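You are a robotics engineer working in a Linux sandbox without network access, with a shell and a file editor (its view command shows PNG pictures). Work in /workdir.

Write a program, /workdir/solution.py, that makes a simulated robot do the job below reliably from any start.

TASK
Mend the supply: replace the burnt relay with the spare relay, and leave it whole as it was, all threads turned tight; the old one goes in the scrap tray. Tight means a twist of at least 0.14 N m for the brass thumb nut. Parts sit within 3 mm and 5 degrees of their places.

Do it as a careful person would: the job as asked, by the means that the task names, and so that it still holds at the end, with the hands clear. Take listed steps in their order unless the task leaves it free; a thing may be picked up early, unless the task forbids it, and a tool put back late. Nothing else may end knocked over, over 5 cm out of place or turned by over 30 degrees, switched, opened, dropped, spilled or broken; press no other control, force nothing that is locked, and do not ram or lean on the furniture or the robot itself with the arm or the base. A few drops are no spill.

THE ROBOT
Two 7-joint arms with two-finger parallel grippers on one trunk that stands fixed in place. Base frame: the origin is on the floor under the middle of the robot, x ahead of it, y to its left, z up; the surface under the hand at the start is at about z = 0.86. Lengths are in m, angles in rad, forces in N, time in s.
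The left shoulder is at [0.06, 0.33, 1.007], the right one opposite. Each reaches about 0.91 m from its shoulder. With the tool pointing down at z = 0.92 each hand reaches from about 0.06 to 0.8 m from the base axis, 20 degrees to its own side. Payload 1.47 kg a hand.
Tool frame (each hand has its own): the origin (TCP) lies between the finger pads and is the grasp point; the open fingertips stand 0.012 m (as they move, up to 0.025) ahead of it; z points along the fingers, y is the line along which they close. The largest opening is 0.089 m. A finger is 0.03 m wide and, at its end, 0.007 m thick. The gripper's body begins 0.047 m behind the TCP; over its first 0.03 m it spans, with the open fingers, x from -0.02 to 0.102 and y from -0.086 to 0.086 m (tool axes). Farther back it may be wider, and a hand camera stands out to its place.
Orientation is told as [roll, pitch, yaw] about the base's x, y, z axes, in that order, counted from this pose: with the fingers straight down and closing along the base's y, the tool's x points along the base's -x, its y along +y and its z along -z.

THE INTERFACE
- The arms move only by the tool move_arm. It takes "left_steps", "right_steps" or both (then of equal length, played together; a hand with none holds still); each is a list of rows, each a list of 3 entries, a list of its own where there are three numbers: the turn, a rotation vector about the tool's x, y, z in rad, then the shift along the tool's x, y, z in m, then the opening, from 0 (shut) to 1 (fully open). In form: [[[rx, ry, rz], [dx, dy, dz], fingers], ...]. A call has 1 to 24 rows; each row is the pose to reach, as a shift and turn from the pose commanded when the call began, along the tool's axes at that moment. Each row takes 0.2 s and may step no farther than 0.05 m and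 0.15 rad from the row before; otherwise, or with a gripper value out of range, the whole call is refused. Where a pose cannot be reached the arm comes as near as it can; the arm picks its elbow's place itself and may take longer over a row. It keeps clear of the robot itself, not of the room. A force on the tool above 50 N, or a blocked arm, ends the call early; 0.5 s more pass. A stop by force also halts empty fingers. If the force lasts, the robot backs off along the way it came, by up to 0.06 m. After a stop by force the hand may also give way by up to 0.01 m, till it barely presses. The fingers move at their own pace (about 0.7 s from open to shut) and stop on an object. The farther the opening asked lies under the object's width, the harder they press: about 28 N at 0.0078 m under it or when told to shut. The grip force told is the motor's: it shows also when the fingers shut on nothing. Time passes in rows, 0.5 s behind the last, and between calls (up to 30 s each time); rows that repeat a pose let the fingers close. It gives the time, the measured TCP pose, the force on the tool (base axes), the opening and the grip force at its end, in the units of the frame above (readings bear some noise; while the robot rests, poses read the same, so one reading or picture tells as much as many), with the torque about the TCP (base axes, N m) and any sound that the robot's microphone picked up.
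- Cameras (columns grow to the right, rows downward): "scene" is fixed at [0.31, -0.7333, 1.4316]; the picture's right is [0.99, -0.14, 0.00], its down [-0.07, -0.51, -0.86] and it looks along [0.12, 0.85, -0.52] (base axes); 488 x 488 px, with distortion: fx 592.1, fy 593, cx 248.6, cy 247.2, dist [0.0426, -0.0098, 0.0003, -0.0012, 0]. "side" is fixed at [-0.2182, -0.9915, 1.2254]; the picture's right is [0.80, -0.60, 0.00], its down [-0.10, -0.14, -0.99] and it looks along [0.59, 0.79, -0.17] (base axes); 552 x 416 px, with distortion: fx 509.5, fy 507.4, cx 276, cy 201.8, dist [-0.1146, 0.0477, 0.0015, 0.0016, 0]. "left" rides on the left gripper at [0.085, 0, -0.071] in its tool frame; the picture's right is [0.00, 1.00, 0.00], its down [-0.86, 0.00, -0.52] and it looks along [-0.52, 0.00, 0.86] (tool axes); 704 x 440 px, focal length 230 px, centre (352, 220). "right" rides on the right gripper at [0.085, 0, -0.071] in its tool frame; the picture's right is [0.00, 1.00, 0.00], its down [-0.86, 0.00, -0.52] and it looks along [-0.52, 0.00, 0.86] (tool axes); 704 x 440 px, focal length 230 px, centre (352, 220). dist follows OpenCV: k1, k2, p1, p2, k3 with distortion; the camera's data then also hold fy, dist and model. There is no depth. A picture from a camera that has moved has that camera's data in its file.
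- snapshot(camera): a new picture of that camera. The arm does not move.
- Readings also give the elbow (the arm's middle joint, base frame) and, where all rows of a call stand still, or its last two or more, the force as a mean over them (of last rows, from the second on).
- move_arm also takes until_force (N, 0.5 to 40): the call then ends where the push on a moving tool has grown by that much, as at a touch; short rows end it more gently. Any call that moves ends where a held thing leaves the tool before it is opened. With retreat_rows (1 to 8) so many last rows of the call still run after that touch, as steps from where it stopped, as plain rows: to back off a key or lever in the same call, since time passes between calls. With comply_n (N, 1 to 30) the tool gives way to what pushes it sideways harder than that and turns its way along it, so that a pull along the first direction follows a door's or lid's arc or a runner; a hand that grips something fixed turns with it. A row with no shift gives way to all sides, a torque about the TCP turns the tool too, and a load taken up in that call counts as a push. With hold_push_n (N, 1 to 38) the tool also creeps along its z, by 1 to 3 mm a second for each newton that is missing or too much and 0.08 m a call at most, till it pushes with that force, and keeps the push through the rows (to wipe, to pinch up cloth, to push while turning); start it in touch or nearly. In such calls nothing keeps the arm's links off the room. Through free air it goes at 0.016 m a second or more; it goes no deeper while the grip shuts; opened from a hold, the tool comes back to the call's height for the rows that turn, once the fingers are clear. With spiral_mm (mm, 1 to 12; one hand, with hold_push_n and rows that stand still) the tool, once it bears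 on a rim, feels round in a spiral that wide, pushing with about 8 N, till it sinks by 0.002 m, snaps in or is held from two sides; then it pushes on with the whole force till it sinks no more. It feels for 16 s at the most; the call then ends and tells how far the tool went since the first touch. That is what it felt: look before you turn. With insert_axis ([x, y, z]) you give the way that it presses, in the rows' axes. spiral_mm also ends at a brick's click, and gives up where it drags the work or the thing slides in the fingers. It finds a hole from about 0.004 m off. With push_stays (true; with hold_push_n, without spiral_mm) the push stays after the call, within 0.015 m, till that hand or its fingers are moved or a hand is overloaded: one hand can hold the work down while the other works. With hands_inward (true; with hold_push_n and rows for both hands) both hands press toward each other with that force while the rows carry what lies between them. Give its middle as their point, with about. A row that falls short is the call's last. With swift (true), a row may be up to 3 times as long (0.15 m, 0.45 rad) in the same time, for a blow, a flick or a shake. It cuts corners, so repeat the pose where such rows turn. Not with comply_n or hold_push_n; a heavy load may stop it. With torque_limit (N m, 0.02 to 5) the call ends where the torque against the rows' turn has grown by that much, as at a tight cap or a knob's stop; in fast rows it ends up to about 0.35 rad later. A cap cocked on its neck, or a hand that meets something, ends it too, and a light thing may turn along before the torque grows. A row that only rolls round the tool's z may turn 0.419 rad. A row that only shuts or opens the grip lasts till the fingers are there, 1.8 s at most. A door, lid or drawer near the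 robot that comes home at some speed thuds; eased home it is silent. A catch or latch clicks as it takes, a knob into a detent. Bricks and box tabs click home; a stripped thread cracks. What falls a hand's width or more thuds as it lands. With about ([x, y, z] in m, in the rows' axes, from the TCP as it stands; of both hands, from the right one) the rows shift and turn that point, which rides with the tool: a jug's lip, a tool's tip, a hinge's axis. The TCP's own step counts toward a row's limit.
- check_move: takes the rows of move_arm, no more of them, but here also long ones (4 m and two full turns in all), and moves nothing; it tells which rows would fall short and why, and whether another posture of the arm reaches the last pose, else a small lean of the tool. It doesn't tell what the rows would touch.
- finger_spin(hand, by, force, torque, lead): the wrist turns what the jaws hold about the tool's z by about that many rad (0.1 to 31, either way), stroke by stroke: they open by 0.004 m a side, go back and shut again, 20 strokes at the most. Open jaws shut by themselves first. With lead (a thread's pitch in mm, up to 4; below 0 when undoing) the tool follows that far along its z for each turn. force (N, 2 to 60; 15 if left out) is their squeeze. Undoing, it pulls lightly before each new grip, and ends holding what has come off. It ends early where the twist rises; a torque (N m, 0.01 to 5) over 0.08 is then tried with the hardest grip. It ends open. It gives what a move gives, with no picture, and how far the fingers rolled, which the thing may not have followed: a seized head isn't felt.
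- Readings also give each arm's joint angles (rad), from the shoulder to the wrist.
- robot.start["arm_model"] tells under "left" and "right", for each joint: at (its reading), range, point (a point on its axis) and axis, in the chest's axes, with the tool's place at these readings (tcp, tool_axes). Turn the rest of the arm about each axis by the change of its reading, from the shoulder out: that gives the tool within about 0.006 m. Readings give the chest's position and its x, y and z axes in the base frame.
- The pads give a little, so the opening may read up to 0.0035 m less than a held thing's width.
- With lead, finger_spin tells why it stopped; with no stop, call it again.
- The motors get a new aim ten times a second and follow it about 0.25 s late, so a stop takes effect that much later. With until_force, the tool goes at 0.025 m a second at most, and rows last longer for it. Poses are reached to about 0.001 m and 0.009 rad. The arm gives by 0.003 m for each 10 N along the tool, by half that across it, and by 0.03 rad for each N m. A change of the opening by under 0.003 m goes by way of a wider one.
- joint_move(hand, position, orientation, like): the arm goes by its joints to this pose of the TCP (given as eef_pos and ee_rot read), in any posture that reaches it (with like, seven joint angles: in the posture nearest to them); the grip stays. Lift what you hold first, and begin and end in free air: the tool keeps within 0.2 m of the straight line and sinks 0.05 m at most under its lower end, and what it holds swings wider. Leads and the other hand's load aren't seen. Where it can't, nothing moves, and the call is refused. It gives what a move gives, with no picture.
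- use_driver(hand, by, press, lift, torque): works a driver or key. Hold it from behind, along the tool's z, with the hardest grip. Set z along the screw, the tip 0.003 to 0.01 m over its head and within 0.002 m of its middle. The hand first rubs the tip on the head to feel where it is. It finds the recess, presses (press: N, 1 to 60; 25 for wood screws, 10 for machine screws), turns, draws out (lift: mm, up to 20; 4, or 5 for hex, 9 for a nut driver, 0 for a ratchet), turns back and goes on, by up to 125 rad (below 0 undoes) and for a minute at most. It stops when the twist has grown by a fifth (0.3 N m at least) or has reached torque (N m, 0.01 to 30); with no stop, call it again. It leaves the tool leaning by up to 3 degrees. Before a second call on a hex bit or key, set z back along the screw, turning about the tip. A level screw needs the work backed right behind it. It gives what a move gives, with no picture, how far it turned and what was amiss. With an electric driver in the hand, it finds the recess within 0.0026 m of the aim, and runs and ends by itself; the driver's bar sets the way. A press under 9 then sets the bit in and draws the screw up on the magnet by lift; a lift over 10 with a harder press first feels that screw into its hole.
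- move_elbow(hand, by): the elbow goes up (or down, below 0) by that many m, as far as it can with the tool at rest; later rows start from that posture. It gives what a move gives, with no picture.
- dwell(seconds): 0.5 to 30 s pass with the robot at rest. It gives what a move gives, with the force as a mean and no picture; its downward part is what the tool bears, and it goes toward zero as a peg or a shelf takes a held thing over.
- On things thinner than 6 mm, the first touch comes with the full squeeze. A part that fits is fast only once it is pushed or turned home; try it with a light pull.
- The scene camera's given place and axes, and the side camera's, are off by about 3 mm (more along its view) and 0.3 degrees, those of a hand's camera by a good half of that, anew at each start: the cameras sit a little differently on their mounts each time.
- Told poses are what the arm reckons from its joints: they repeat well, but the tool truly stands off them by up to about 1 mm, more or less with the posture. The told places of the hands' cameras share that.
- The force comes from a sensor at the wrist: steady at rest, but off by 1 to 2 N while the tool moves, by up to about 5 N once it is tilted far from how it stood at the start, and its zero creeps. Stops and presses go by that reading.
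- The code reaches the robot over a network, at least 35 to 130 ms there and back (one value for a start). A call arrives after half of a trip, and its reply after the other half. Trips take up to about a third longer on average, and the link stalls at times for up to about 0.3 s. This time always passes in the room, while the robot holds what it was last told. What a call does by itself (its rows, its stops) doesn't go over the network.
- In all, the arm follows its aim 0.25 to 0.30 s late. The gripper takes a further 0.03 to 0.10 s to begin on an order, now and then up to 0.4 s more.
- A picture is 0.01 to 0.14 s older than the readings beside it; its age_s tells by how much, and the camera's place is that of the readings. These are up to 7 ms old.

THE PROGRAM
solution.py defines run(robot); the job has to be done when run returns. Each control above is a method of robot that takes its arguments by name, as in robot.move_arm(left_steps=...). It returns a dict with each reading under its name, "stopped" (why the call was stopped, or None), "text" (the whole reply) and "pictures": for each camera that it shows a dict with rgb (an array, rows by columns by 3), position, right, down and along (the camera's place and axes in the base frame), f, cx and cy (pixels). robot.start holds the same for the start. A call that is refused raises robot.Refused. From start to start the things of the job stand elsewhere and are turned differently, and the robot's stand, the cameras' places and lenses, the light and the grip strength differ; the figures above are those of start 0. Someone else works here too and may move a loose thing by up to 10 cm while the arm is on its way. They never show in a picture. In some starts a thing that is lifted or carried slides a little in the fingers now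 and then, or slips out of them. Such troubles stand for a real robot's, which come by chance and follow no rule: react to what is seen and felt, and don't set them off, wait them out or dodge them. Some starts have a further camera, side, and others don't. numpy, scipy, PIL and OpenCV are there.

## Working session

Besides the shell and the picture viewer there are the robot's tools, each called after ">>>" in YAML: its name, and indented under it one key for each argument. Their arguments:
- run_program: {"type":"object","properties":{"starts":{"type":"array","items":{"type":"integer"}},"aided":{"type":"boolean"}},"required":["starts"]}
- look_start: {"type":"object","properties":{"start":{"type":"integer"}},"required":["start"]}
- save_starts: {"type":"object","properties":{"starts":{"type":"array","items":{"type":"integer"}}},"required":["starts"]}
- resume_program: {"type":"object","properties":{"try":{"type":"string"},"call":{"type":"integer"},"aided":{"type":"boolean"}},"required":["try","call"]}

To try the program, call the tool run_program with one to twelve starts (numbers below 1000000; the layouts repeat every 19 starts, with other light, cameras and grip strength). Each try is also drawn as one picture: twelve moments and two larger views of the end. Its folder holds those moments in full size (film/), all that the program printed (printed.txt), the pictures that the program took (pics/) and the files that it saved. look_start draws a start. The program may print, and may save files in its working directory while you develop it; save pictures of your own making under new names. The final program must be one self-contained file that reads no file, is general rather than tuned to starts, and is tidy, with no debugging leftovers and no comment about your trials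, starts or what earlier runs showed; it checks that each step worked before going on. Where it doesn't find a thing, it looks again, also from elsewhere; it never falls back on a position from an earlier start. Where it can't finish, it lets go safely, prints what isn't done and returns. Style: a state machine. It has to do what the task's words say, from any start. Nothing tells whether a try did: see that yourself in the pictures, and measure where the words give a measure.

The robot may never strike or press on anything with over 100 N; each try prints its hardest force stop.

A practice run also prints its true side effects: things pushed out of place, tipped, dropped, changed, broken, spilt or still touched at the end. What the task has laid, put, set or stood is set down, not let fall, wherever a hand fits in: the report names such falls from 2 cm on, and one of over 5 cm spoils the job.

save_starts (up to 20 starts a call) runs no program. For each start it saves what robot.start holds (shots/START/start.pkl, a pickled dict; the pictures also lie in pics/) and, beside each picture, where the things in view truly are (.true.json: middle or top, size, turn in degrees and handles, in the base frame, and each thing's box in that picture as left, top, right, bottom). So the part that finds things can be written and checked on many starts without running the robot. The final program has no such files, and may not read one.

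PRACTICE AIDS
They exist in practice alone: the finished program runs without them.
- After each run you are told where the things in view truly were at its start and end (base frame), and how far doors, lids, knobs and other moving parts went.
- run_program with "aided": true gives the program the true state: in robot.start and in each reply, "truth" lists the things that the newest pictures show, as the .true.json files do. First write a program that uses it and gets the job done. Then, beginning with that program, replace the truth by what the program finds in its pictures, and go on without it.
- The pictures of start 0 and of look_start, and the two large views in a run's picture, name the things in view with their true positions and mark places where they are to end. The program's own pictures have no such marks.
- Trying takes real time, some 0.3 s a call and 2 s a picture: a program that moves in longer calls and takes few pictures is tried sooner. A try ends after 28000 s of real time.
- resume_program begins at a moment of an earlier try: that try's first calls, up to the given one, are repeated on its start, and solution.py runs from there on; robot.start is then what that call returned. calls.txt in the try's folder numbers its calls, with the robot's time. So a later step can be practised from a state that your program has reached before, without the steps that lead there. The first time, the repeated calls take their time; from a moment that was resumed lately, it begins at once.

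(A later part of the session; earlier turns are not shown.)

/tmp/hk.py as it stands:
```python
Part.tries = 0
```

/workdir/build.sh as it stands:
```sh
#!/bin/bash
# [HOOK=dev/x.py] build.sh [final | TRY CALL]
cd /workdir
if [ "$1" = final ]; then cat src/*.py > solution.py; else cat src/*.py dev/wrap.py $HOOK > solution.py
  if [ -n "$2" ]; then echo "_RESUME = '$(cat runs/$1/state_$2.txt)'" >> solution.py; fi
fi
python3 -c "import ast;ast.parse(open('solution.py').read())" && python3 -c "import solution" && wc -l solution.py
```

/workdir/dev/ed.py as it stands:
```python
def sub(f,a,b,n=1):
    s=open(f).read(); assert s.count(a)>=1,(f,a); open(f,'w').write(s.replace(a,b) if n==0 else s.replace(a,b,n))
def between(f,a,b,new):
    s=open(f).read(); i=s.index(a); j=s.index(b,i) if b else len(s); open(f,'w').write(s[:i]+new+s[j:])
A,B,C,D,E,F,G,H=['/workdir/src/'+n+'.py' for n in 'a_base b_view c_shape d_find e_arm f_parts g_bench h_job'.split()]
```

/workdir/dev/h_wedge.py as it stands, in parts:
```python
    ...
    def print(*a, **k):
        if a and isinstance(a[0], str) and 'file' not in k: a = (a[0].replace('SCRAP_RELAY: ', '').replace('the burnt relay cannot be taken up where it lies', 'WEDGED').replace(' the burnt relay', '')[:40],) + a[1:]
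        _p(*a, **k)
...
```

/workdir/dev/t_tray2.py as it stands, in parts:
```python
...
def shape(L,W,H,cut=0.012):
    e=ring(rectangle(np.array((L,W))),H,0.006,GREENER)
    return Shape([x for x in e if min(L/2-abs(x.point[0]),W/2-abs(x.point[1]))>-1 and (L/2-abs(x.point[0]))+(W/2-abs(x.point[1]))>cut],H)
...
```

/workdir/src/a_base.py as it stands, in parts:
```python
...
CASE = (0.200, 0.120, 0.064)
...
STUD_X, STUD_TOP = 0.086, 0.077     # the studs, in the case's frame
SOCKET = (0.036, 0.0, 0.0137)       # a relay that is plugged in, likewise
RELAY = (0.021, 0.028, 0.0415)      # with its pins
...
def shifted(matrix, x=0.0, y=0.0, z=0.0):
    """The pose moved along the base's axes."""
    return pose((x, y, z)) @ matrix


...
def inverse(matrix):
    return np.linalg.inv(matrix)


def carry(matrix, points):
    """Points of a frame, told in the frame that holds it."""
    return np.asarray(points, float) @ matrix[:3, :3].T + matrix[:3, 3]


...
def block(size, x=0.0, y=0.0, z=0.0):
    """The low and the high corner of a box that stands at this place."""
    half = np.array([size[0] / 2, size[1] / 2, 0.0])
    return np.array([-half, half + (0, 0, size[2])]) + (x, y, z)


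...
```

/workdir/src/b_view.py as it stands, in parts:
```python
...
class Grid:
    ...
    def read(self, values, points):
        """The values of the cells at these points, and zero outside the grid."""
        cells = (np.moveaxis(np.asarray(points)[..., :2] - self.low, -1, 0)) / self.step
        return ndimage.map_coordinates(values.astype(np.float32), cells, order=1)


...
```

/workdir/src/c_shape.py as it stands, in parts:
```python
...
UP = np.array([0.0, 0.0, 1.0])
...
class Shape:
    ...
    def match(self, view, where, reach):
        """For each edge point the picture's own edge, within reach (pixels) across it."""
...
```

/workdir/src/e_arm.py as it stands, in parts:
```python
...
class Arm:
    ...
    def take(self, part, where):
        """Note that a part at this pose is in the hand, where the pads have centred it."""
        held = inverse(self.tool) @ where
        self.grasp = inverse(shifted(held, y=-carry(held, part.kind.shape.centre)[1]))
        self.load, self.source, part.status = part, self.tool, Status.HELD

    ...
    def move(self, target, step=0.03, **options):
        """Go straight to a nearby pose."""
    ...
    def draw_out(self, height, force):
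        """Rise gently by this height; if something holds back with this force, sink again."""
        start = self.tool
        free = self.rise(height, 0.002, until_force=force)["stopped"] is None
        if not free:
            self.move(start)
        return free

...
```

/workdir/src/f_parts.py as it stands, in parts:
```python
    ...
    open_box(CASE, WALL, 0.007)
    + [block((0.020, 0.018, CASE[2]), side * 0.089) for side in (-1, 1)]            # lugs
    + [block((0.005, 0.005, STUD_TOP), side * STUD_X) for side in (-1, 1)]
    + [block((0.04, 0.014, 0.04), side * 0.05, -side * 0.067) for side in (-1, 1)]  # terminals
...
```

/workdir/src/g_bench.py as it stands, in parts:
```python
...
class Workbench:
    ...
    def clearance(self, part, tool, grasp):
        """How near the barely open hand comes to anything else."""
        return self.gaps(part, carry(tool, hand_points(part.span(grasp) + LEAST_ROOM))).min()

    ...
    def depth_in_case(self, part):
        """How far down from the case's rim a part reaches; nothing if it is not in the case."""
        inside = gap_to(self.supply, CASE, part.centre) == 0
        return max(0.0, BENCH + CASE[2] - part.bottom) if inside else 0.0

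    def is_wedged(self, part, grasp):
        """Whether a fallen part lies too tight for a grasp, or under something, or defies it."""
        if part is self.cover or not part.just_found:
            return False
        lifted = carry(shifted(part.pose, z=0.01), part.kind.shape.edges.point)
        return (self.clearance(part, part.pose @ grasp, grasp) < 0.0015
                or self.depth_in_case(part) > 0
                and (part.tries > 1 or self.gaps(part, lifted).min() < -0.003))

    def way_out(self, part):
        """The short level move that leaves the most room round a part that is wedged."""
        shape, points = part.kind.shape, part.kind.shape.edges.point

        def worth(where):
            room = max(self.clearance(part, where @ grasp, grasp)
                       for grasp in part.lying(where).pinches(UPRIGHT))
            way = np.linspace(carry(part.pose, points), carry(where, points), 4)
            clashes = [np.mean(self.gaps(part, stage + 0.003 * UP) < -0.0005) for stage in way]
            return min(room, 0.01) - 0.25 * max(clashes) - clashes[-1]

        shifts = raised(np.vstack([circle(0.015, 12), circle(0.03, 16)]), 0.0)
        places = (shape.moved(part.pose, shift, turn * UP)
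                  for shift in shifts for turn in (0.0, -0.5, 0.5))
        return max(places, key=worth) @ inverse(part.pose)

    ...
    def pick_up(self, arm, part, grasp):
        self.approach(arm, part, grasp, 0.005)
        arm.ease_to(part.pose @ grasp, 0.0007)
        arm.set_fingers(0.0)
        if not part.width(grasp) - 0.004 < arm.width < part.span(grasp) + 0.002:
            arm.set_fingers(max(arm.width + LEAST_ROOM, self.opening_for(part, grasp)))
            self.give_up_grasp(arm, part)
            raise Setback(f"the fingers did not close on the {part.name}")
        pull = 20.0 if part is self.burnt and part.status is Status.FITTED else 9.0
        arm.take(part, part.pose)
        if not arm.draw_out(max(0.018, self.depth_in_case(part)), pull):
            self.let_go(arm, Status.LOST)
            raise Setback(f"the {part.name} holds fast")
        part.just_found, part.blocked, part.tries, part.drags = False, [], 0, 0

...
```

View /workdir/v/a.png

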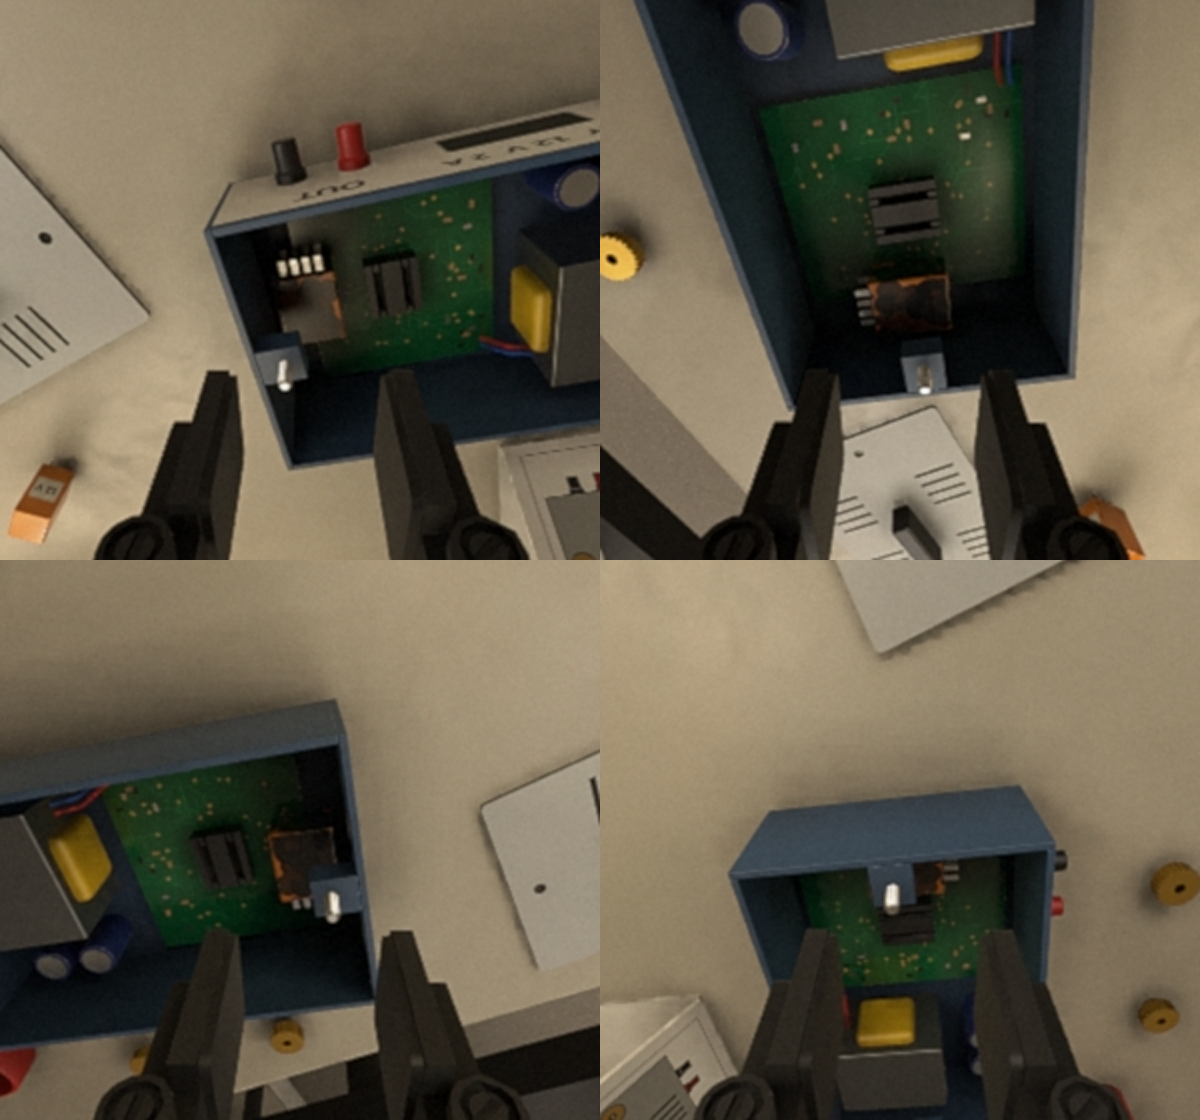

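```bash
cd /workdir; cat > /tmp/e.py <<'E'
exec(open('/workdir/dev/ed.py').read())
between(G,"    def is_wedged(","    def way_out(",'''    def out_from_under(self, part):
        """The shift that brings a part out from under a stud's lug, if it has fallen there."""
        x, y, z = carry(inverse(self.supply) @ part.pose, part.kind.shape.edges.point).T
        inside = (np.abs(x) < CASE[0] / 2) & (np.abs(y) < LUG[1] / 2 + 0.003) & (z < CASE[2] - 0.01)
        farthest, free = max(x[inside], key=abs, default=0.0), CASE[0] / 2 - LUG[0] - 0.005
        return (np.clip(farthest, -free, free) - farthest) * self.supply[:3, 0]

    def is_wedged(self, part, grasp):
        """Whether a fallen part lies too tight for a grasp, or has defied the fingers twice."""
        if part is self.cover or not part.just_found:
            return False
        return (self.clearance(part, part.pose @ grasp, grasp) < 0.0015
                or part.tries > 1 and self.depth_in_case(part) > 0)

''')
sub(G,'''        arm.take(part, part.pose)
        if not arm.draw_out(''','''        arm.take(part, part.pose)
        aside = self.out_from_under(part)
        if aside.any():
            arm.move(shifted(arm.tool, *aside + 0.01 * UP), 0.002, until_force=6.0)
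        if not arm.draw_out(''')
sub(F,"    + [block((0.020, 0.018, CASE[2]), side * 0.089) for side in (-1, 1)]            # lugs\n","    + [block((*LUG, CASE[2]), side * (CASE[0] - 0.002 - LUG[0]) / 2) for side in (-1, 1)]\n")
sub(A,"SOCKET = (","LUG = (0.020, 0.018)                # which bears a stud, and overhangs the case's floor\nSOCKET = (")
E
python3 /tmp/e.py; HOOK=/tmp/hk.py ./build.sh 048_start135 283; awk 'length>100' src/*.py; grep -n "def out_from_under" -A7 src/g_bench.py
```

```text
2359 solution.py
295:    def out_from_under(self, part):
296-        """The shift that brings a part out from under a stud's lug, if it has fallen there."""
297-        x, y, z = carry(inverse(self.supply) @ part.pose, part.kind.shape.edges.point).T
298-        inside = (np.abs(x) < CASE[0] / 2) & (np.abs(y) < LUG[1] / 2 + 0.003) & (z < CASE[2] - 0.01)
299-        farthest, free = max(x[inside], key=abs, default=0.0), CASE[0] / 2 - LUG[0] - 0.005
300-        return (np.clip(farthest, -free, free) - farthest) * self.supply[:3, 0]
301-
302-    def is_wedged(self, part, grasp):
```

>>> resume_program:
  try: "048_start135"
  call: 283
  aided: true

```text
start 135: the program ran to its end; ended at 1016 s after 300 calls; force stops 0; side effects: none; picture: runs/050_start135/film.png
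truly, at the start (base frame, m): bench supply case middle [0.64, -0.042, 0.898], turned -104.0 degrees; supply cover middle [0.647, -0.044, 0.935], turned -104.0 degrees; spare relay middle [0.674, -0.328, 0.881], turned -143.0 degrees; brass thumb nut middle [0.668, 0.039, 0.933], turned -104.0 degrees; brass thumb nut middle [0.627, -0.128, 0.933], turned -104.0 degrees; scrap top [0.599, 0.18, 0.864], turned -90.0 degrees; scrap tray middle [0.599, 0.18, 0.875], turned -90.0 degrees
truly, at the end (base frame, m): bench supply case middle [0.638, -0.041, 0.898], turned -105.0 degrees; supply cover middle [0.645, -0.043, 0.935], turned -104.0 degrees; brass thumb nut middle [0.667, 0.04, 0.933], turned 80.0 degrees; brass thumb nut middle [0.624, -0.126, 0.933], turned 145.0 degrees; burnt relay middle [0.599, 0.179, 0.874], turned -86.0 degrees; scrap top [0.599, 0.18, 0.864], turned -90.0 degrees
t=839.4 A nut is on its seat and bears a twist of 0.25 N m.
t=999.9 A nut is on its seat and bears a twist of 0.26 N m.
t=1016.1 The supply is mended.
```

```bash
cd /workdir; HOOK=dev/h_wedge.py ./build.sh
```

```text
2390 solution.py
```

>>> run_program:
  starts: [136,137,138,139,140,141]
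  aided: true

```text
start 136: the program ran to its end; ended at 1197 s after 600 calls; force stops 0; side effects: none; picture: runs/051_start136/film.png
truly, at the start (base frame, m): bench supply case middle [0.584, 0.032, 0.898], turned -85.0 degrees; supply cover middle [0.592, 0.033, 0.935], turned -85.0 degrees; spare relay middle [0.607, -0.161, 0.881], turned 65.0 degrees; brass thumb nut middle [0.585, 0.118, 0.933], turned -85.0 degrees; brass thumb nut middle [0.599, -0.053, 0.933], turned -85.0 degrees; scrap top [0.549, 0.28, 0.864], turned -90.0 degrees; scrap tray middle [0.549, 0.28, 0.875], turned -90.0 degrees
truly, at the end (base frame, m): bench supply case middle [0.583, 0.033, 0.898], turned -86.0 degrees; supply cover middle [0.549, -0.316, 0.871], turned -43.0 degrees; spare relay middle [0.607, -0.161, 0.881], turned 65.0 degrees; brass thumb nut middle [0.454, 0.162, 0.866], turned 36.0 degrees; brass thumb nut middle [0.47, -0.125, 0.866], turned -94.0 degrees; burnt relay middle [0.438, -0.029, 0.87], turned 136.0 degrees; scrap top [0.549, 0.28, 0.864], turned -90.0 degrees; scrap tray middle [0.549, 0.28, 0.875], turned -90.0 degrees
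t=335.2 DROP
t=388.4 LOO 180/180 e5 [-5 -7 32]
t=423.7 DROP
t=477.5 LOO 180/180 e4 [30 31 31]
t=507.4 DROP
t=565.4 LOO 129/130 e4 [ 24 -36  35]
t=591.9 the burnt relay slipped out of the finge
t=650.3 LOO 90/90 e4 [ 5 -1 21]
t=682.5 DROP
t=853.7 LOS 90/87 e108 [80  0 25]
t=853.7 RECOVER: is nowhere to be seen.
t=911.8 LOO 26/87 e7 [81  0 25]
t=928.3 something bars the way to.
t=984.5 LOO 90/87 e4 [81  0 24]
t=1020.2 DROP
t=1073.0 LOO 90/90 e2 [13 31 21]
t=1073.0 WEDGED.
t=1073.0 way [39 40] -29
t=1149.1 LOO 90/90 e3 [39 40 21]
t=1170.2 END
t=1197.2 Not done: is not in the scrap tray; the

start 137: the program ran to its end; ended at 1923 s after 906 calls; force stops 0; side effects: none; picture: runs/051_start137/film.png
truly, at the start (base frame, m): bench supply case middle [0.611, -0.101, 0.898], turned -84.0 degrees; supply cover middle [0.618, -0.1, 0.935], turned -84.0 degrees; spare relay middle [0.393, 0.01, 0.881], turned 107.0 degrees; brass thumb nut middle [0.609, -0.015, 0.933], turned -84.0 degrees; brass thumb nut middle [0.628, -0.186, 0.933], turned -84.0 degrees; scrap top [0.499, 0.28, 0.864], turned -90.0 degrees; scrap tray middle [0.499, 0.28, 0.875], turned -90.0 degrees
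truly, at the end (base frame, m): bench supply case middle [0.61, -0.101, 0.898], turned -84.0 degrees; supply cover middle [0.5, -0.3, 0.871], turned -42.0 degrees; spare relay middle [0.393, 0.01, 0.881], turned 107.0 degrees; brass thumb nut middle [0.502, 0.084, 0.866], turned 100.0 degrees; brass thumb nut middle [0.454, -0.109, 0.866], turned -152.0 degrees; burnt relay middle [0.609, -0.187, 0.89], turned 96.0 degrees; scrap top [0.499, 0.28, 0.864], turned -90.0 degrees; supply leaflet middle [0.859, 0.206, 0.993], turned -87.0 degrees; black tool tray middle [0.825, -0.434, 0.89], turned -90.0 degrees; scrap tray middle [0.499, 0.28, 0.875], turned -90.0 degrees
t=331.6 DROP
t=405.2 LOO 90/90 e4 [68 29 20]
t=405.2 WEDGED.
t=405.2 way [60 35] -29
t=475.2 LOO 90/90 e4 [59 34 20]
t=475.2 WEDGED.
t=475.2 way [76 38] -29
t=545.0 LOO 90/90 e4 [60 34 20]
t=545.0 WEDGED.
t=545.0 way [78 30] -29
t=623.2 LOO 90/90 e4 [65 35 20]
t=651.7 DROP
t=712.2 LOO 180/180 e4 [ 4  8 32]
t=755.3 DROP
t=819.0 LOO 90/90 e4 [ 1 22 21]
t=819.0 WEDGED.
t=819.0 way [2 5] -29
t=888.3 LOO 90/90 e3 [ 3 10 21]
t=906.3 the fingers did not close on.
t=959.9 LOO 90/90 e4 [ 3 16 20]
t=977.1 the fingers did not close on.
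t=1031.4 LOO 90/90 e3 [ 5 21 21]
t=1031.4 WEDGED.
t=1031.4 way [-3  6] 0
t=1100.0 LOO 90/90 e4 [-2 11 21]
t=1115.9 the fingers did not close on.
t=1169.5 LOO 90/90 e4 [ 0 17 21]
t=1185.4 the fingers did not close on.
t=1239.1 LOO 90/90 e4 [ 0 18 21]
t=1239.1 WEDGED.
t=1239.1 way [5 0] 0
t=1308.0 LOO 90/90 e3 [ 4  6 21]
t=1335.0 DROP
t=1389.1 LOO 90/90 e5 [ 9 38 24]
t=1389.1 WEDGED.
t=1389.1 way [26 30] 0
t=1457.6 LOO 90/90 e4 [20 30 25]
t=1486.1 DROP
t=1542.3 LOO 72/168 e8 [ 82 -17  30]
t=1568.8 the fingers did not close on.
t=1820.5 LOO 101/168 e11 [ 82 -18  30]
t=1846.2 the fingers did not close on.
t=1922.5 LOO 99/174 e9 [ 84 -17  30]

start 138: the program ran to its end; ended at 1441 s after 702 calls; force stops 0; side effects: none; picture: runs/051_start138/film.png
truly, at the start (base frame, m): bench supply case middle [0.542, -0.014, 0.898], turned -27.0 degrees; supply cover middle [0.545, -0.007, 0.935], turned -27.0 degrees; spare relay middle [0.525, -0.222, 0.881], turned -124.0 degrees; brass thumb nut middle [0.469, 0.032, 0.933], turned -27.0 degrees; brass thumb nut middle [0.622, -0.046, 0.933], turned -27.0 degrees; burnt relay middle [0.577, -0.023, 0.894], turned -27.0 degrees; scrap top [0.499, 0.23, 0.864], turned -90.0 degrees; scrap tray middle [0.499, 0.23, 0.875], turned -90.0 degrees
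truly, at the end (base frame, m): bench supply case middle [0.541, -0.014, 0.898], turned -27.0 degrees; supply cover middle [0.501, -0.397, 0.871], turned -54.0 degrees; spare relay middle [0.525, -0.222, 0.881], turned -124.0 degrees; brass thumb nut middle [0.421, -0.126, 0.866], turned 88.0 degrees; brass thumb nut middle [0.422, -0.222, 0.866], turned -165.0 degrees; burnt relay middle [0.489, -0.127, 0.874], turned 43.0 degrees; scrap top [0.499, 0.23, 0.864], turned -90.0 degrees; scrap tray middle [0.499, 0.23, 0.875], turned -90.0 degrees
t=328.5 DROP
t=385.6 LOO 90/90 e4 [-34 -37  46]
t=408.6 DROP
t=466.1 LOO 90/90 e5 [59 41 25]
t=483.9 the fingers did not close on.
t=537.4 LOO 90/90 e5 [50 43 25]
t=557.1 the fingers did not close on.
t=614.6 LOO 90/90 e5 [41 42 25]
t=614.6 WEDGED.
t=614.6 way [28 31] 29
t=687.8 LOO 90/90 e5 [34 33 25]
t=716.2 DROP
t=772.8 LOO 90/90 e5 [ 19 -34  25]
t=801.6 DROP
t=858.7 LOO 90/90 e4 [22 41 25]
t=872.8 something bars the way to.
t=929.8 LOO 90/90 e4 [22 41 25]
t=944.1 something bars the way to.
t=1001.2 LOO 90/90 e4 [22 41 25]
t=1001.2 WEDGED.
t=1001.2 way [30 32] 0
t=1075.4 LOO 90/90 e5 [33 34 25]
t=1104.7 DROP
t=1157.9 LOO 90/90 e3 [66 34 21]
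t=1157.9 WEDGED.
t=1157.9 way [53 34] 0
t=1229.3 LOO 90/90 e2 [52 34 21]
t=1229.3 WEDGED.
t=1229.3 way [24 32] 29
t=1302.2 LOO 90/90 e1 [25 33 21]
t=1328.8 DROP
t=1385.7 LOO 90/90 e2 [58 25 25]
t=1413.6 END
t=1441.1 Not done: is not in the scrap tray; the

start 139: the program ran to its end; ended at 916 s after 449 calls; force stops 0; side effects: none; picture: runs/051_start139/film.png
truly, at the start (base frame, m): bench supply case middle [0.57, -0.106, 0.898], turned -116.0 degrees; supply cover middle [0.577, -0.109, 0.935], turned -116.0 degrees; spare relay middle [0.607, -0.345, 0.881], turned 156.0 degrees; brass thumb nut middle [0.614, -0.032, 0.933], turned -116.0 degrees; brass thumb nut middle [0.54, -0.187, 0.933], turned -116.0 degrees; burnt relay middle [0.561, -0.142, 0.894], turned -116.0 degrees; scrap top [0.549, 0.13, 0.864], turned -90.0 degrees; scrap tray middle [0.549, 0.13, 0.875], turned -90.0 degrees
truly, at the end (base frame, m): bench supply case middle [0.569, -0.106, 0.898], turned -116.0 degrees; supply cover middle [0.486, -0.334, 0.871], turned -91.0 degrees; spare relay middle [0.607, -0.345, 0.881], turned 156.0 degrees; brass thumb nut middle [0.454, -0.015, 0.866], turned 96.0 degrees; brass thumb nut middle [0.55, -0.526, 0.866], turned -143.0 degrees; burnt relay middle [0.423, -0.094, 0.87], turned -70.0 degrees; scrap top [0.549, 0.13, 0.864], turned -90.0 degrees
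t=309.2 DROP
t=358.9 LOO 0/0 e3 [31 37 32]
t=394.2 DROP
t=444.0 LOO 0/0 e3 [41 37 32]
t=478.8 DROP
t=528.8 LOO 0/0 e2 [ 54 -35  32]
t=567.0 DROP
t=616.9 LOO 93/90 e3 [  7 -18  26]
t=648.8 DROP
t=699.6 LOO 90/90 e3 [ 65 -38  25]
t=699.6 WEDGED.
t=699.6 way [ 39 -30] 29
t=776.5 LOO 90/90 e2 [ 36 -30  25]
t=810.3 DROP
t=864.9 LOO 90/90 e3 [ 71 -12  21]
t=892.6 END
t=915.9 Not done: is not in the scrap tray; the

start 140: the program ran to its end; ended at 1167 s after 553 calls; force stops 0; side effects: none; picture: runs/051_start140/film.png
truly, at the start (base frame, m): bench supply case middle [0.561, -0.022, 0.898], turned -74.0 degrees; supply cover middle [0.569, -0.02, 0.935], turned -74.0 degrees; spare relay middle [0.6, -0.184, 0.881], turned 15.0 degrees; brass thumb nut middle [0.546, 0.063, 0.933], turned -74.0 degrees; brass thumb nut middle [0.592, -0.103, 0.933], turned -74.0 degrees; scrap top [0.499, 0.18, 0.864], turned -90.0 degrees; scrap tray middle [0.499, 0.18, 0.875], turned -90.0 degrees
truly, at the end (base frame, m): bench supply case middle [0.56, -0.022, 0.898], turned -75.0 degrees; supply cover middle [0.517, -0.317, 0.871], turned -44.0 degrees; spare relay middle [0.6, -0.184, 0.881], turned 15.0 degrees; brass thumb nut middle [0.423, -0.078, 0.866], turned 93.0 degrees; brass thumb nut middle [0.405, -0.157, 0.866], turned -156.0 degrees; burnt relay middle [0.392, 0.005, 0.874], turned 135.0 degrees; scrap top [0.499, 0.18, 0.864], turned -90.0 degrees; scrap tray middle [0.499, 0.18, 0.875], turned -90.0 degrees
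t=308.4 DROP
t=364.0 LOO 90/90 e4 [ 83 -15  23]
t=397.1 DROP
t=548.3 LOO 180/180 e5 [ 50 -38  31]
t=581.5 DROP
t=633.2 LOO 180/180 e4 [ -5 -29  31]
t=664.8 DROP
t=716.5 LOO 180/180 e5 [ 13 -33  31]
t=749.3 the burnt relay slipped out of the finge
t=799.5 LOO 93/99 e5 [14 -1 29]
t=830.9 DROP
t=882.2 LOO 90/90 e2 [ -4 -24  24]
t=911.1 DROP
t=964.9 LOO 90/90 e4 [ 60 -30  24]
t=992.1 the burnt relay slipped out of the finge
t=1045.0 LOO 88/90 e4 [ 62 -28  24]
t=1045.0 WEDGED.
t=1045.0 way [ 35 -35] 29
t=1116.3 LOO 90/90 e4 [ 53 -29  24]
t=1142.5 END
t=1166.6 Not done: is not in the scrap tray; the

start 141: the program ran to its end; ended at 1360 s after 715 calls; force stops 0; side effects: none; picture: runs/051_start141/film.png
truly, at the start (base frame, m): bench supply case middle [0.496, -0.17, 0.898], turned -103.0 degrees; supply cover middle [0.504, -0.172, 0.935], turned -103.0 degrees; spare relay middle [0.47, -0.367, 0.881], turned 94.0 degrees; brass thumb nut middle [0.523, -0.088, 0.933], turned -103.0 degrees; brass thumb nut middle [0.484, -0.256, 0.933], turned -103.0 degrees; scrap top [0.449, 0.13, 0.864], turned -90.0 degrees; scrap tray middle [0.449, 0.13, 0.875], turned -90.0 degrees; supply leaflet middle [0.722, -0.004, 0.993], turned -85.0 degrees
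truly, at the end (base frame, m): bench supply case middle [0.495, -0.17, 0.898], turned -104.0 degrees; supply cover middle [0.453, -0.528, 0.871], turned -163.0 degrees; spare relay middle [0.47, -0.367, 0.881], turned 94.0 degrees; brass thumb nut middle [0.373, -0.031, 0.866], turned 102.0 degrees; brass thumb nut middle [0.374, -0.334, 0.866], turned -123.0 degrees; burnt relay middle [0.473, -0.178, 0.88], turned 135.0 degrees; scrap top [0.449, 0.13, 0.864], turned -90.0 degrees
t=291.4 DROP
t=341.5 LOO 0/0 e3 [ 9 38 32]
t=373.6 DROP
t=432.3 LOO 155/90 e7 [71 38 20]
t=432.3 WEDGED.
t=432.3 way [56 36] 29
t=510.7 LOO 90/90 e2 [71 37 21]
t=510.7 WEDGED.
t=510.7 way [59 34] 0
t=589.6 LOO 90/90 e3 [57 34 21]
t=589.6 WEDGED.
t=589.6 way [30 38] 29
t=658.8 LOO 90/90 e2 [30 37 21]
t=691.2 DROP
t=744.0 LOO 65/67 e2 [12  0 27]
t=773.2 DROP
t=827.9 LOO 65/90 e157 [ 40 -39  21]
t=847.8 the fingers did not close on.
t=885.3 LOO 90/90 e162 [ 40 -39  21]
t=906.3 the fingers did not close on.
t=941.7 LOO 95/90 e161 [ 40 -40  20]
t=963.4 the fingers did not close on.
t=998.6 LOO 91/90 e162 [ 39 -39  21]
t=1021.0 the fingers did not close on.
t=1055.7 LOO 94/90 e162 [ 40 -39  20]
t=1079.1 the fingers did not close on.
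t=1114.2 LOO 85/90 e160 [ 40 -40  21]
t=1135.4 the fingers did not close on.
t=1174.9 LOO 85/90 e158 [ 40 -39  21]
t=1198.3 the fingers did not close on.
t=1278.7 LOO 90/90 e4 [ 40 -39  20]
t=1278.7 WEDGED.
t=1278.7 way [ 10 -23] -29
t=1354.3 LOO 90/90 e4 [ 14 -27  21]
t=1360.5 Not done: is not in the scrap tray; the
```

```bash
cd /workdir; python3 - <<'E'
import re
L=open('runs/051_start141/log.txt').read().split('\n')
on=False
for l in L:
    m=re.match(r'=== (\w+).* t=([\d.]+)',l)
    if m: on=770<float(m.group(2))<900
    if on and (l.startswith('===') or l.startswith('    ') and not l.startswith('      >') or "'o': 0.0" in l): print(re.sub(r" M=\[[^]]*\]","",l)[:190])
E
grep -n "SNAP" runs/051_start141/log.txt | awk '{print $2,$3,$4,$5}' | awk -F'[= ]' '$3>790 && $3<850'
```

```text
=== RECOVER burnt relay t=773.2 call 377
    lying_at s=0.62 n=223
    examine burnt relay [ 0.525 -0.055  0.899] -> [0.5522 -0.0685 0.8706 yaw 90.10 tilt 65.10]
    locate burnt relay -> [0.5522 -0.0685 0.8706 yaw 90.10 tilt 65.10] centre [ 0.5313 -0.0623  0.8807] axis [-0.87  0.26  0.42]
    near THE_CASE from [0.5027 -0.1710 0.8594 yaw -103.91 tilt 0.11] -> [0.5027 -0.1711 0.8593 yaw -103.93 tilt 0.06] s=0.95 n=143 d=0.08
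=== SCRAP_RELAY burnt relay t=827.9 call 400
    grasp burnt relay right [0.0149 -0.0257 0.0197 yaw 17.88 tilt 90.00] clear 12.8
    near THE_BURNT from [0.5522 -0.0685 0.8706 yaw 90.10 tilt 65.10] -> NONE
    near THE_BURNT from [0.5522 -0.0685 0.8706 yaw 90.10 tilt 65.10] -> NONE
  413 t=845.3 move_ r {'n': 1, 'rz': 0.0, 'd': [0.0, 0.0, 0.0], 'o': 0.0} p=[0.5496, -0.0486, 0.9006] r=[0.438, 0.0, 1.285] F=[-0.1, -0.1, -0.2] w=0.0 g=22.8
=== RECOVER burnt relay t=847.8 call 415
    lying_at s=0.63 n=224
    examine burnt relay [ 0.529 -0.051  0.868] -> [0.5157 -0.0560 0.8721 yaw 165.12 tilt 89.56]
    locate burnt relay -> [0.5157 -0.0560 0.8721 yaw 165.12 tilt 89.56] centre [ 0.5389 -0.0621  0.8719] axis [ 0.97 -0.26 -0.01]
    near THE_CASE from [0.5027 -0.1711 0.8593 yaw -103.93 tilt 0.06] -> [0.5028 -0.1710 0.8594 yaw -103.94 tilt 0.01] s=0.94 n=142 d=0.08
=== SCRAP_RELAY burnt relay t=885.3 call 438
    grasp burnt relay right [0.0172 -0.0161 0.0241 yaw -3.07 tilt 90.00] clear 16.6
    near THE_BURNT from [0.5157 -0.0560 0.8721 yaw 165.12 tilt 89.56] -> [0.5258 -0.0486 0.8721 yaw 164.87 tilt 89.56] s=0.67 n=64 d=0.23
    near THE_BURNT from [0.5157 -0.0560 0.8721 yaw 165.12 tilt 89.56] -> NONE
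  450 t=903.7 move_ r {'n': 1, 'rz': 0.0, 'd': [0.0, 0.0, 0.0], 'o': 0.0} p=[0.5433, -0.0447, 0.8864] r=[-0.007, 0.003, -1.835] F=[-0.2, -0.7, 0.0] w=0.0 g=21.1
394 t=792.2 SNAP#74 right
397 t=795.8 SNAP#75 right
400 t=827.9 SNAP#76 right
404 t=834.5 SNAP#77 right
408 t=839.1 SNAP#78 right
416 t=847.8 SNAP#79 scene
```

```bash
cd /workdir; python3 - <<'E'
import cv2,glob,numpy as np
fs=sorted(glob.glob('/workdir/runs/051_start141/pics/*right.png'))
import re
print([f.split('/')[-1] for f in fs][66:78])
E
grep "SNAP" runs/051_start141/log.txt | awk '{print $1,$2,$3,$4}' | sed -n 68,76p; ls runs/051_start141/pics | grep png | sed -n 68,82p
```

```text
['436_right.png', '439_right.png', '442_right.png', '446_right.png', '450_right.png', '454_right.png', '465_right.png', '468_right.png', '472_right.png', '475_right.png', '478_right.png', '481_right.png']
366 t=756.5 SNAP#68 right
378 t=773.2 SNAP#69 scene
381 t=777.2 SNAP#70 right
384 t=780.7 SNAP#71 right
388 t=785.0 SNAP#72 right
391 t=788.6 SNAP#73 right
394 t=792.2 SNAP#74 right
397 t=795.8 SNAP#75 right
400 t=827.9 SNAP#76 right
397_right.png
400_right.png
404_right.png
408_right.png
411_right.png
423_scene.png
426_right.png
429_right.png
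433_right.png
436_right.png
439_right.png
442_right.png
446_right.png
450_right.png
454_right.png
```

```bash
cd /workdir; python3 - <<'E'
import cv2,glob,numpy as np
d='/workdir/runs/051_start141/pics/'
fs=sorted(glob.glob(d+'*.png'))
fs=[fs[i] for i in (69,70,71,72,73,74)]
print([f[-13:] for f in fs])
ims=[cv2.imread(f) for f in fs]
ims=[cv2.resize(i,(704,440)) for i in ims]
cv2.imwrite('/workdir/v/a.png',np.vstack([np.hstack(ims[k:k+2]) for k in (0,2,4)]))
E
```

```text
['404_right.png', '408_right.png', '411_right.png', '423_scene.png', '426_right.png', '429_right.png']
```

View /workdir/v/a.png

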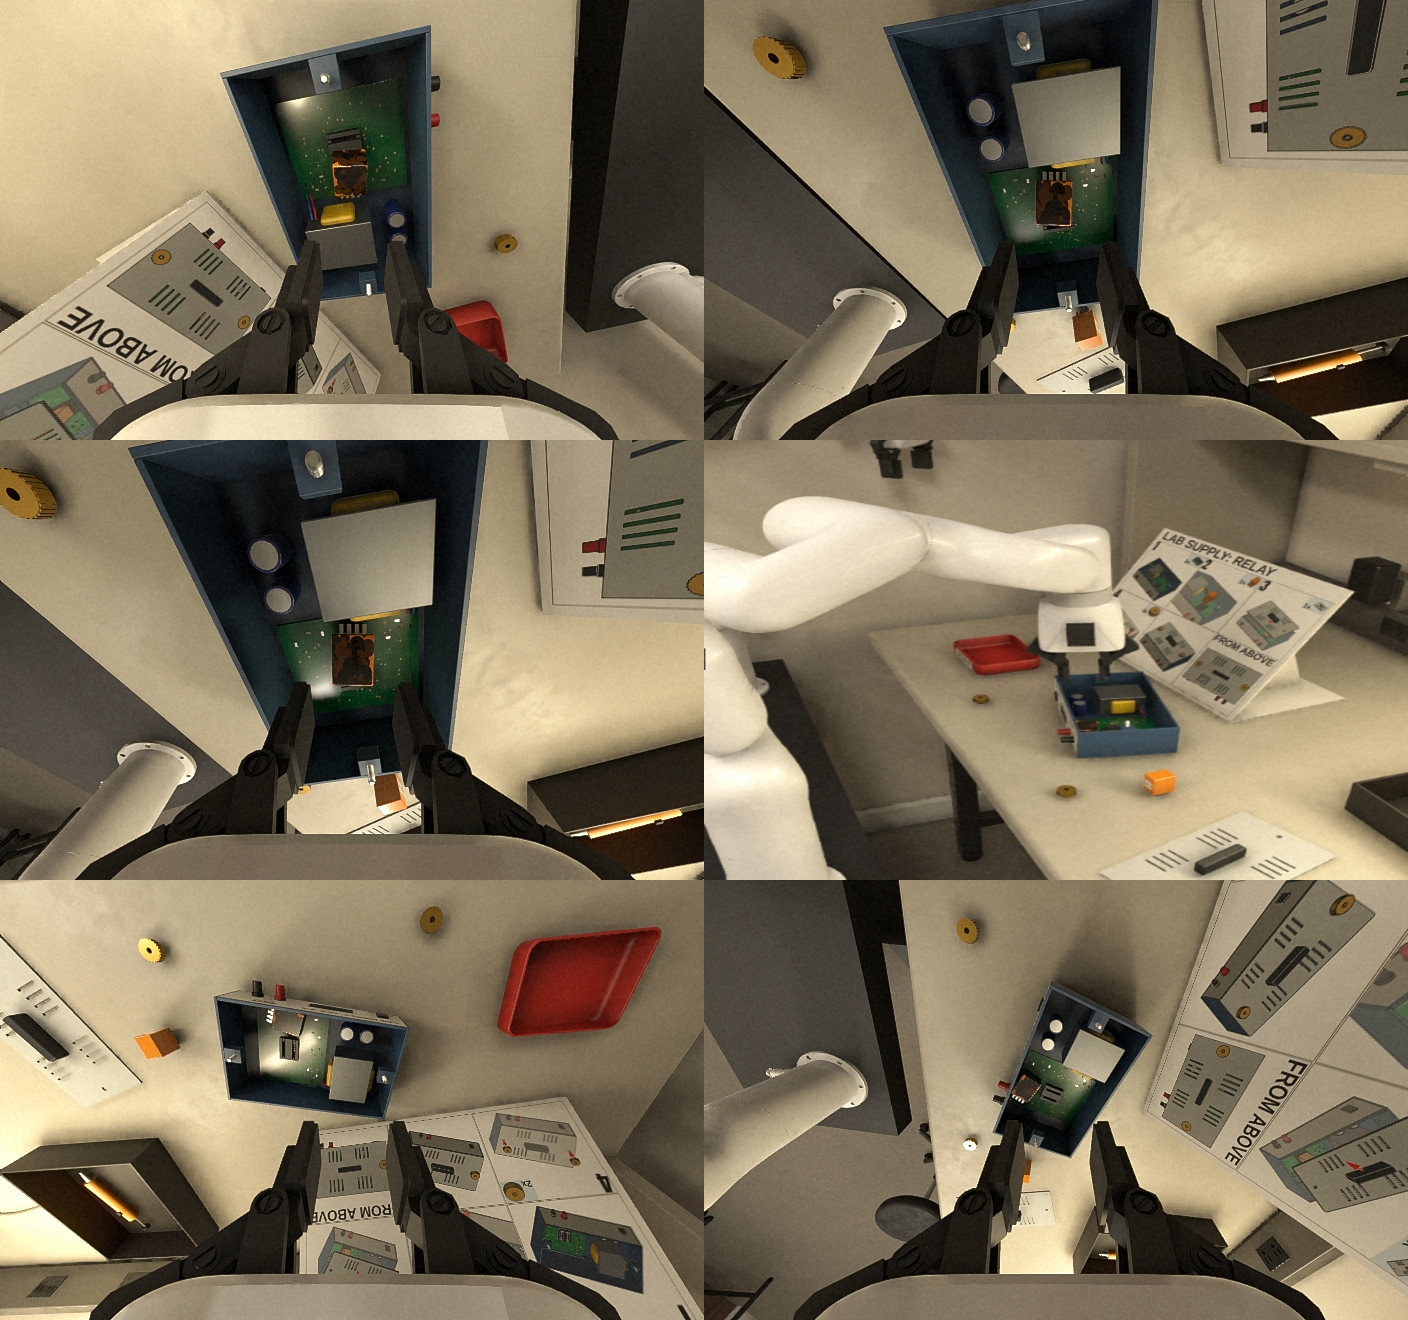

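```bash
cd /workdir; cat > /tmp/st2.py <<'E'
import re,glob,ast,math,collections
res=collections.defaultdict(list)
for f in sorted(glob.glob('/workdir/runs/0[45][0-9]*/log.txt')):
    truth={}; s=None
    for l in open(f):
        if ' truth {' in l:
            try: truth.update(ast.literal_eval(l.split(' truth ',1)[1]))
            except Exception: pass
        m=re.match(r'    lying_at s=(\S+) n=(\d+)',l)
        if m: s=(float(m.group(1)),int(m.group(2)))
        m=re.match(r'    locate (\w+).* centre \[(.*?)\]',l)
        if m and s:
            key={'burnt':'burnt relay','spare':'spare relay','nut':'brass thumb','cover':'supply cove'}[m.group(1)]
            if key not in truth: continue
            c=list(map(float,m.group(2).split()))
            e=min(math.dist(c,t[0]) for t in truth[key])
            res[m.group(1)].append((s[0],s[1],round(1000*e),f.split('/')[3][:3]+':'+f.split('/')[3][9:]))
for k,v in res.items():
    v.sort()
    print(k,len(v),'good supports', [x[0] for x in v if x[2]<7][:14], 'median', v[len(v)//2][0])
    print('   bad',[x for x in v if x[2]>=7])
E
python3 /tmp/st2.py; grep -n "examine\|lying_at" runs/051_start141/log.txt | tail -22 | cut -c1-110;  grep -n "examine\|lying_at\|=== REC" runs/051_start136/log.txt | sed -n 13,26p | cut -c1-110
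```

```text
spare 64 good supports [0.61, 0.64, 0.67, 0.68, 0.73, 0.78, 0.8, 0.82, 0.82, 0.83, 0.84, 0.84, 0.85, 0.85] median 0.88
   bad [(0.67, 155, 12, '043:91')]
cover 9 good supports [] median 0.98
   bad [(0.89, 156, 8, '044:107'), (0.95, 150, 8, '044:103'), (0.96, 137, 9, '040:67'), (0.96, 176, 8, '044:101'), (0.98, 149, 8, '046:122'), (0.99, 176, 8, '044:100'), (1.0, 176, 8, '040:84'), (1.0, 176, 8, '044:109'), (1.0, 176, 8, '044:99')]
burnt 148 good supports [0.61, 0.62, 0.62, 0.63, 0.63, 0.65, 0.65, 0.65, 0.67, 0.67, 0.68, 0.68, 0.68, 0.69] median 0.79
   bad [(0.61, 222, 7, '051:136'), (0.61, 225, 19, '048:134'), (0.61, 243, 30, '048:134'), (0.62, 184, 160, '051:141'), (0.62, 209, 158, '051:141'), (0.62, 223, 157, '051:141'), (0.62, 223, 162, '051:141'), (0.63, 183, 12, '048:134'), (0.63, 199, 11, '051:137'), (0.63, 205, 161, '051:141'), (0.63, 224, 162, '051:141'), (0.64, 199, 9, '051:137'), (0.65, 191, 8, '051:137'), (0.65, 224, 162, '051:141'), (0.66, 208, 7, '043:96'), (0.68, 212, 7, '051:141'), (0.68, 274, 33, '048:135')]
nut 8 good supports [0.86, 0.88, 0.9, 0.91, 0.92, 0.94, 0.96, 0.98] median 0.92
   bad []
393:    lying_at s=0.78 n=278
394:    examine burnt relay [ 0.503 -0.191  0.882] -> [0.5078 -0.1651 0.8762 yaw 68.23 tilt 64.59]
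437:    lying_at s=0.62 n=223
438:    examine burnt relay [ 0.525 -0.055  0.899] -> [0.5522 -0.0685 0.8706 yaw 90.10 tilt 65.10]
477:    lying_at s=0.63 n=224
478:    examine burnt relay [ 0.529 -0.051  0.868] -> [0.5157 -0.0560 0.8721 yaw 165.12 tilt 89.56]
516:    lying_at s=0.63 n=205
517:    examine burnt relay [ 0.53  -0.054  0.866] -> [0.5611 -0.0682 0.8681 yaw -14.10 tilt 85.20]
556:    lying_at s=0.65 n=224
557:    examine burnt relay [ 0.533 -0.055  0.864] -> [0.5162 -0.0563 0.8724 yaw 165.48 tilt 88.97]
597:    lying_at s=0.62 n=223
598:    examine burnt relay [ 0.528 -0.052  0.869] -> [0.5626 -0.0682 0.8746 yaw -14.80 tilt 85.78]
639:    lying_at s=0.62 n=184
640:    examine burnt relay [ 0.532 -0.054  0.867] -> [0.5194 -0.0617 0.8610 yaw -155.53 tilt 84.88]
680:    lying_at s=0.62 n=209
681:    examine burnt relay [ 0.529 -0.053  0.867] -> [0.5516 -0.0666 0.8619 yaw -13.55 tilt 85.35]
720:    lying_at NONE
721:    examine burnt relay [ 0.528 -0.051  0.871] -> NONE
732:    lying_at s=0.84 n=210
733:    examine burnt relay [ 0.455 -0.199  0.887] -> [0.4459 -0.2179 0.8804 yaw -116.06 tilt 90.00]
764:    lying_at s=0.75 n=278
765:    examine burnt relay [ 0.477 -0.174  0.878] -> [0.4569 -0.1908 0.8799 yaw -140.10 tilt 89.90]
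393:=== RECOVER burnt relay t=682.5 call 364
408:    lying_at NONE
409:    examine burnt relay [ 0.599 -0.046  0.894] -> NONE
423:    lying_at NONE
424:    examine burnt relay [ 0.597 -0.051  0.864] -> NONE
456:=== RECOVER burnt relay t=853.7 call 442
472:    lying_at s=0.61 n=222
473:    examine burnt relay [ 0.599 -0.043  0.898] -> [0.5886 -0.0563 0.8681 yaw -71.74 tilt 26.14]
493:=== RECOVER burnt relay t=928.3 call 476
508:    lying_at s=0.68 n=197
509:    examine burnt relay [ 0.599 -0.052  0.891] -> [0.5778 -0.0565 0.8841 yaw 0.02 tilt 90.00]
538:=== RECOVER burnt relay t=1020.2 call 519
553:    lying_at s=0.83 n=220
554:    examine burnt relay [0.625 0.03  0.899] -> [0.6323 0.0018 0.8803 yaw -66.43 tilt 90.00]
```

```bash
cd /workdir; ls dev; cat dev/common.py; cat dev/t_exam*.py 2>/dev/null | head -50; sed -n '/def among/,/def project/p' src/b_view.py | head -40
```

```text
calsets.py
common.py
coverset.py
drop.sh
e1.py
e10.py
e11.py
e2.py
e3.py
e4.py
e5.py
e6.py
e7.py
e8.py
e9.py
ed.py
h_data.py
h_drop.py
h_lean.py
h_plug.py
h_stop.py
h_wedge.py
lg.sh
m0.npy
mapsets.py
mont.py
nutset.py
ortho.py
plib.py
rect.py
t_cal.py
t_cal2.py
t_caught.py
t_cover.py
t_drag.py
t_hue.py
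t_incase.py
t_lie.py
t_look.py
t_map.py
t_map2.py
t_plan.py
t_plug.py
t_relay.py
t_slides.py
t_slip.py
t_survey.py
t_tray.py
t_tray2.py
truth.py
wrap.py
x_plug.py
import glob,json,pickle,sys,os,time
for _f in sorted(glob.glob('/workdir/src/[a-d]_*.py')): exec(compile(open(_f).read(),_f,'exec'))
sys.path.insert(0,'/workdir/dev')
from truth import truth,start
CAM=np.eye(4); CAM[:3,:3]=np.array([[0,1,0],[-0.8561,0,-0.5168],[-0.5168,0,0.8561]]).T; CAM[:3,3]=(0.0851,0,-0.071)
def loadpic(f):
    d=json.load(open(f.replace('.png','.json')))
    p={k:(np.array(v) if isinstance(v,list) else v) for k,v in d.items()}
    p['rgb']=cv2.imread(f)[...,::-1].copy(); return p
def mkview(p,opening=None,mount=None):
    if opening is None: return View(p)
    v=View(p); return View(p,mount,opening,v.camera@inverse(CAM))
def fview(f,opening=0.0888,mount=None):
    if not f.startswith('/'): f='/workdir/runs/'+f
    return mkview(loadpic(f),opening if ('left' in f or 'right' in f) else None,mount)
def sviews(s):
    st=start(s); return {k:mkview(p,0.0888 if k in HANDS else None) for k,p in st['pictures'].items()}
def u8(rgb,g=170): return np.clip(rgb*g,0,255).astype(np.uint8)
def tile(ims,cols,out='/workdir/v/a.png'):
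    h=max(i.shape[0] for i in ims); w=max(i.shape[1] for i in ims); rows=(len(ims)+cols-1)//cols
    W=np.zeros((h*rows,w*cols,3),np.uint8)
    for k,i in enumerate(ims): W[h*(k//cols):h*(k//cols)+i.shape[0],w*(k%cols):w*(k%cols)+i.shape[1]]=i
    cv2.imwrite(out,W[...,::-1])
def draw(v,shape,where,scale=3,margin=25,g=0.7):
    pts,pix,nor,ton,w=shape.outline(v,where)
    allp=v.project(carry(where,shape.edges.point)); H,W=v.clear.shape
    l,t=np.clip(allp.min(0)-margin,0,[W-10,H-10]).astype(int); r,b=np.clip(allp.max(0)+margin,[l+10,t+10],[W,H]).astype(int)
    im=cv2.resize(u8(np.maximum(v.rgb[t:b,l:r],0)**g),None,fx=scale,fy=scale,interpolation=cv2.INTER_CUBIC)
    _,found,_,_,trust,off=shape.match(v,where,2.5)
    for p,f,tr,o in zip(pix,found,trust,off):
        q=((p-(l,t)+0.5)*scale-0.5); cv2.circle(im,tuple(np.round(q*8).astype(int)),9,(0,255,0) if tr>0.5 and abs(o)<1 else (255,0,0),-1,cv2.LINE_AA,3)
    return im
def show(T): return f"{T[0,3]:.4f} {T[1,3]:.4f} {T[2,3]:.4f} yaw {np.degrees(yaw_of(T)):.2f} tilt {np.degrees(tilt_of(T)):.2f}"
def runviews(run):
    out=[]; d='/workdir/runs/'+run
    fs=sorted([f for f in glob.glob(d+'/pics/*.png') if '/000_' not in f],key=lambda f:int(os.path.basename(f).split('_')[0]))
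    for ln in open(d+'/views.jsonl'):
        m=json.loads(ln)
        if m['pic']>len(fs): break
        f=fs[m['pic']-1]
        m['file']=f
        for k in ('tool','mount','grasp','supply'): m[k]=None if m.get(k) is None else np.array(m[k])
        out.append(m)
    return out
def mview(m): return View(loadpic(m['file']),m['mount'],m['width'],m['tool'])
    def among(self, things):
        view = copy.copy(self)
        view.things = things
        return view

    def hides(self, points):
        hidden = np.zeros(len(points), bool)
        for where, blocks in self.things:
            eye, *local = carry(inverse(where), np.vstack([self.camera[:3, 3], points]))
            hidden |= (entries(np.array(local), eye, blocks) > 0).any(0)
        return hidden

    def _bench_colour(self, rgb):
        """The commonest bright colour where the bench should be."""
        pixels = self.project(raised(Grid((0.35, -0.5), (0.75, 0.35), 0.006).points, BENCH))
        pixels = pixels[self.sees(pixels)]
        colours = sample(rgb, pixels) if len(pixels) > 300 else rgb[self.clear > 0]
        brightness = colours.sum(1)
        colours = colours[brightness >= 0.6 * np.percentile(brightness, 85)]
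        return np.maximum(np.median(colours, 0), 0.05).astype(np.float32)

    def project(self, points):
```

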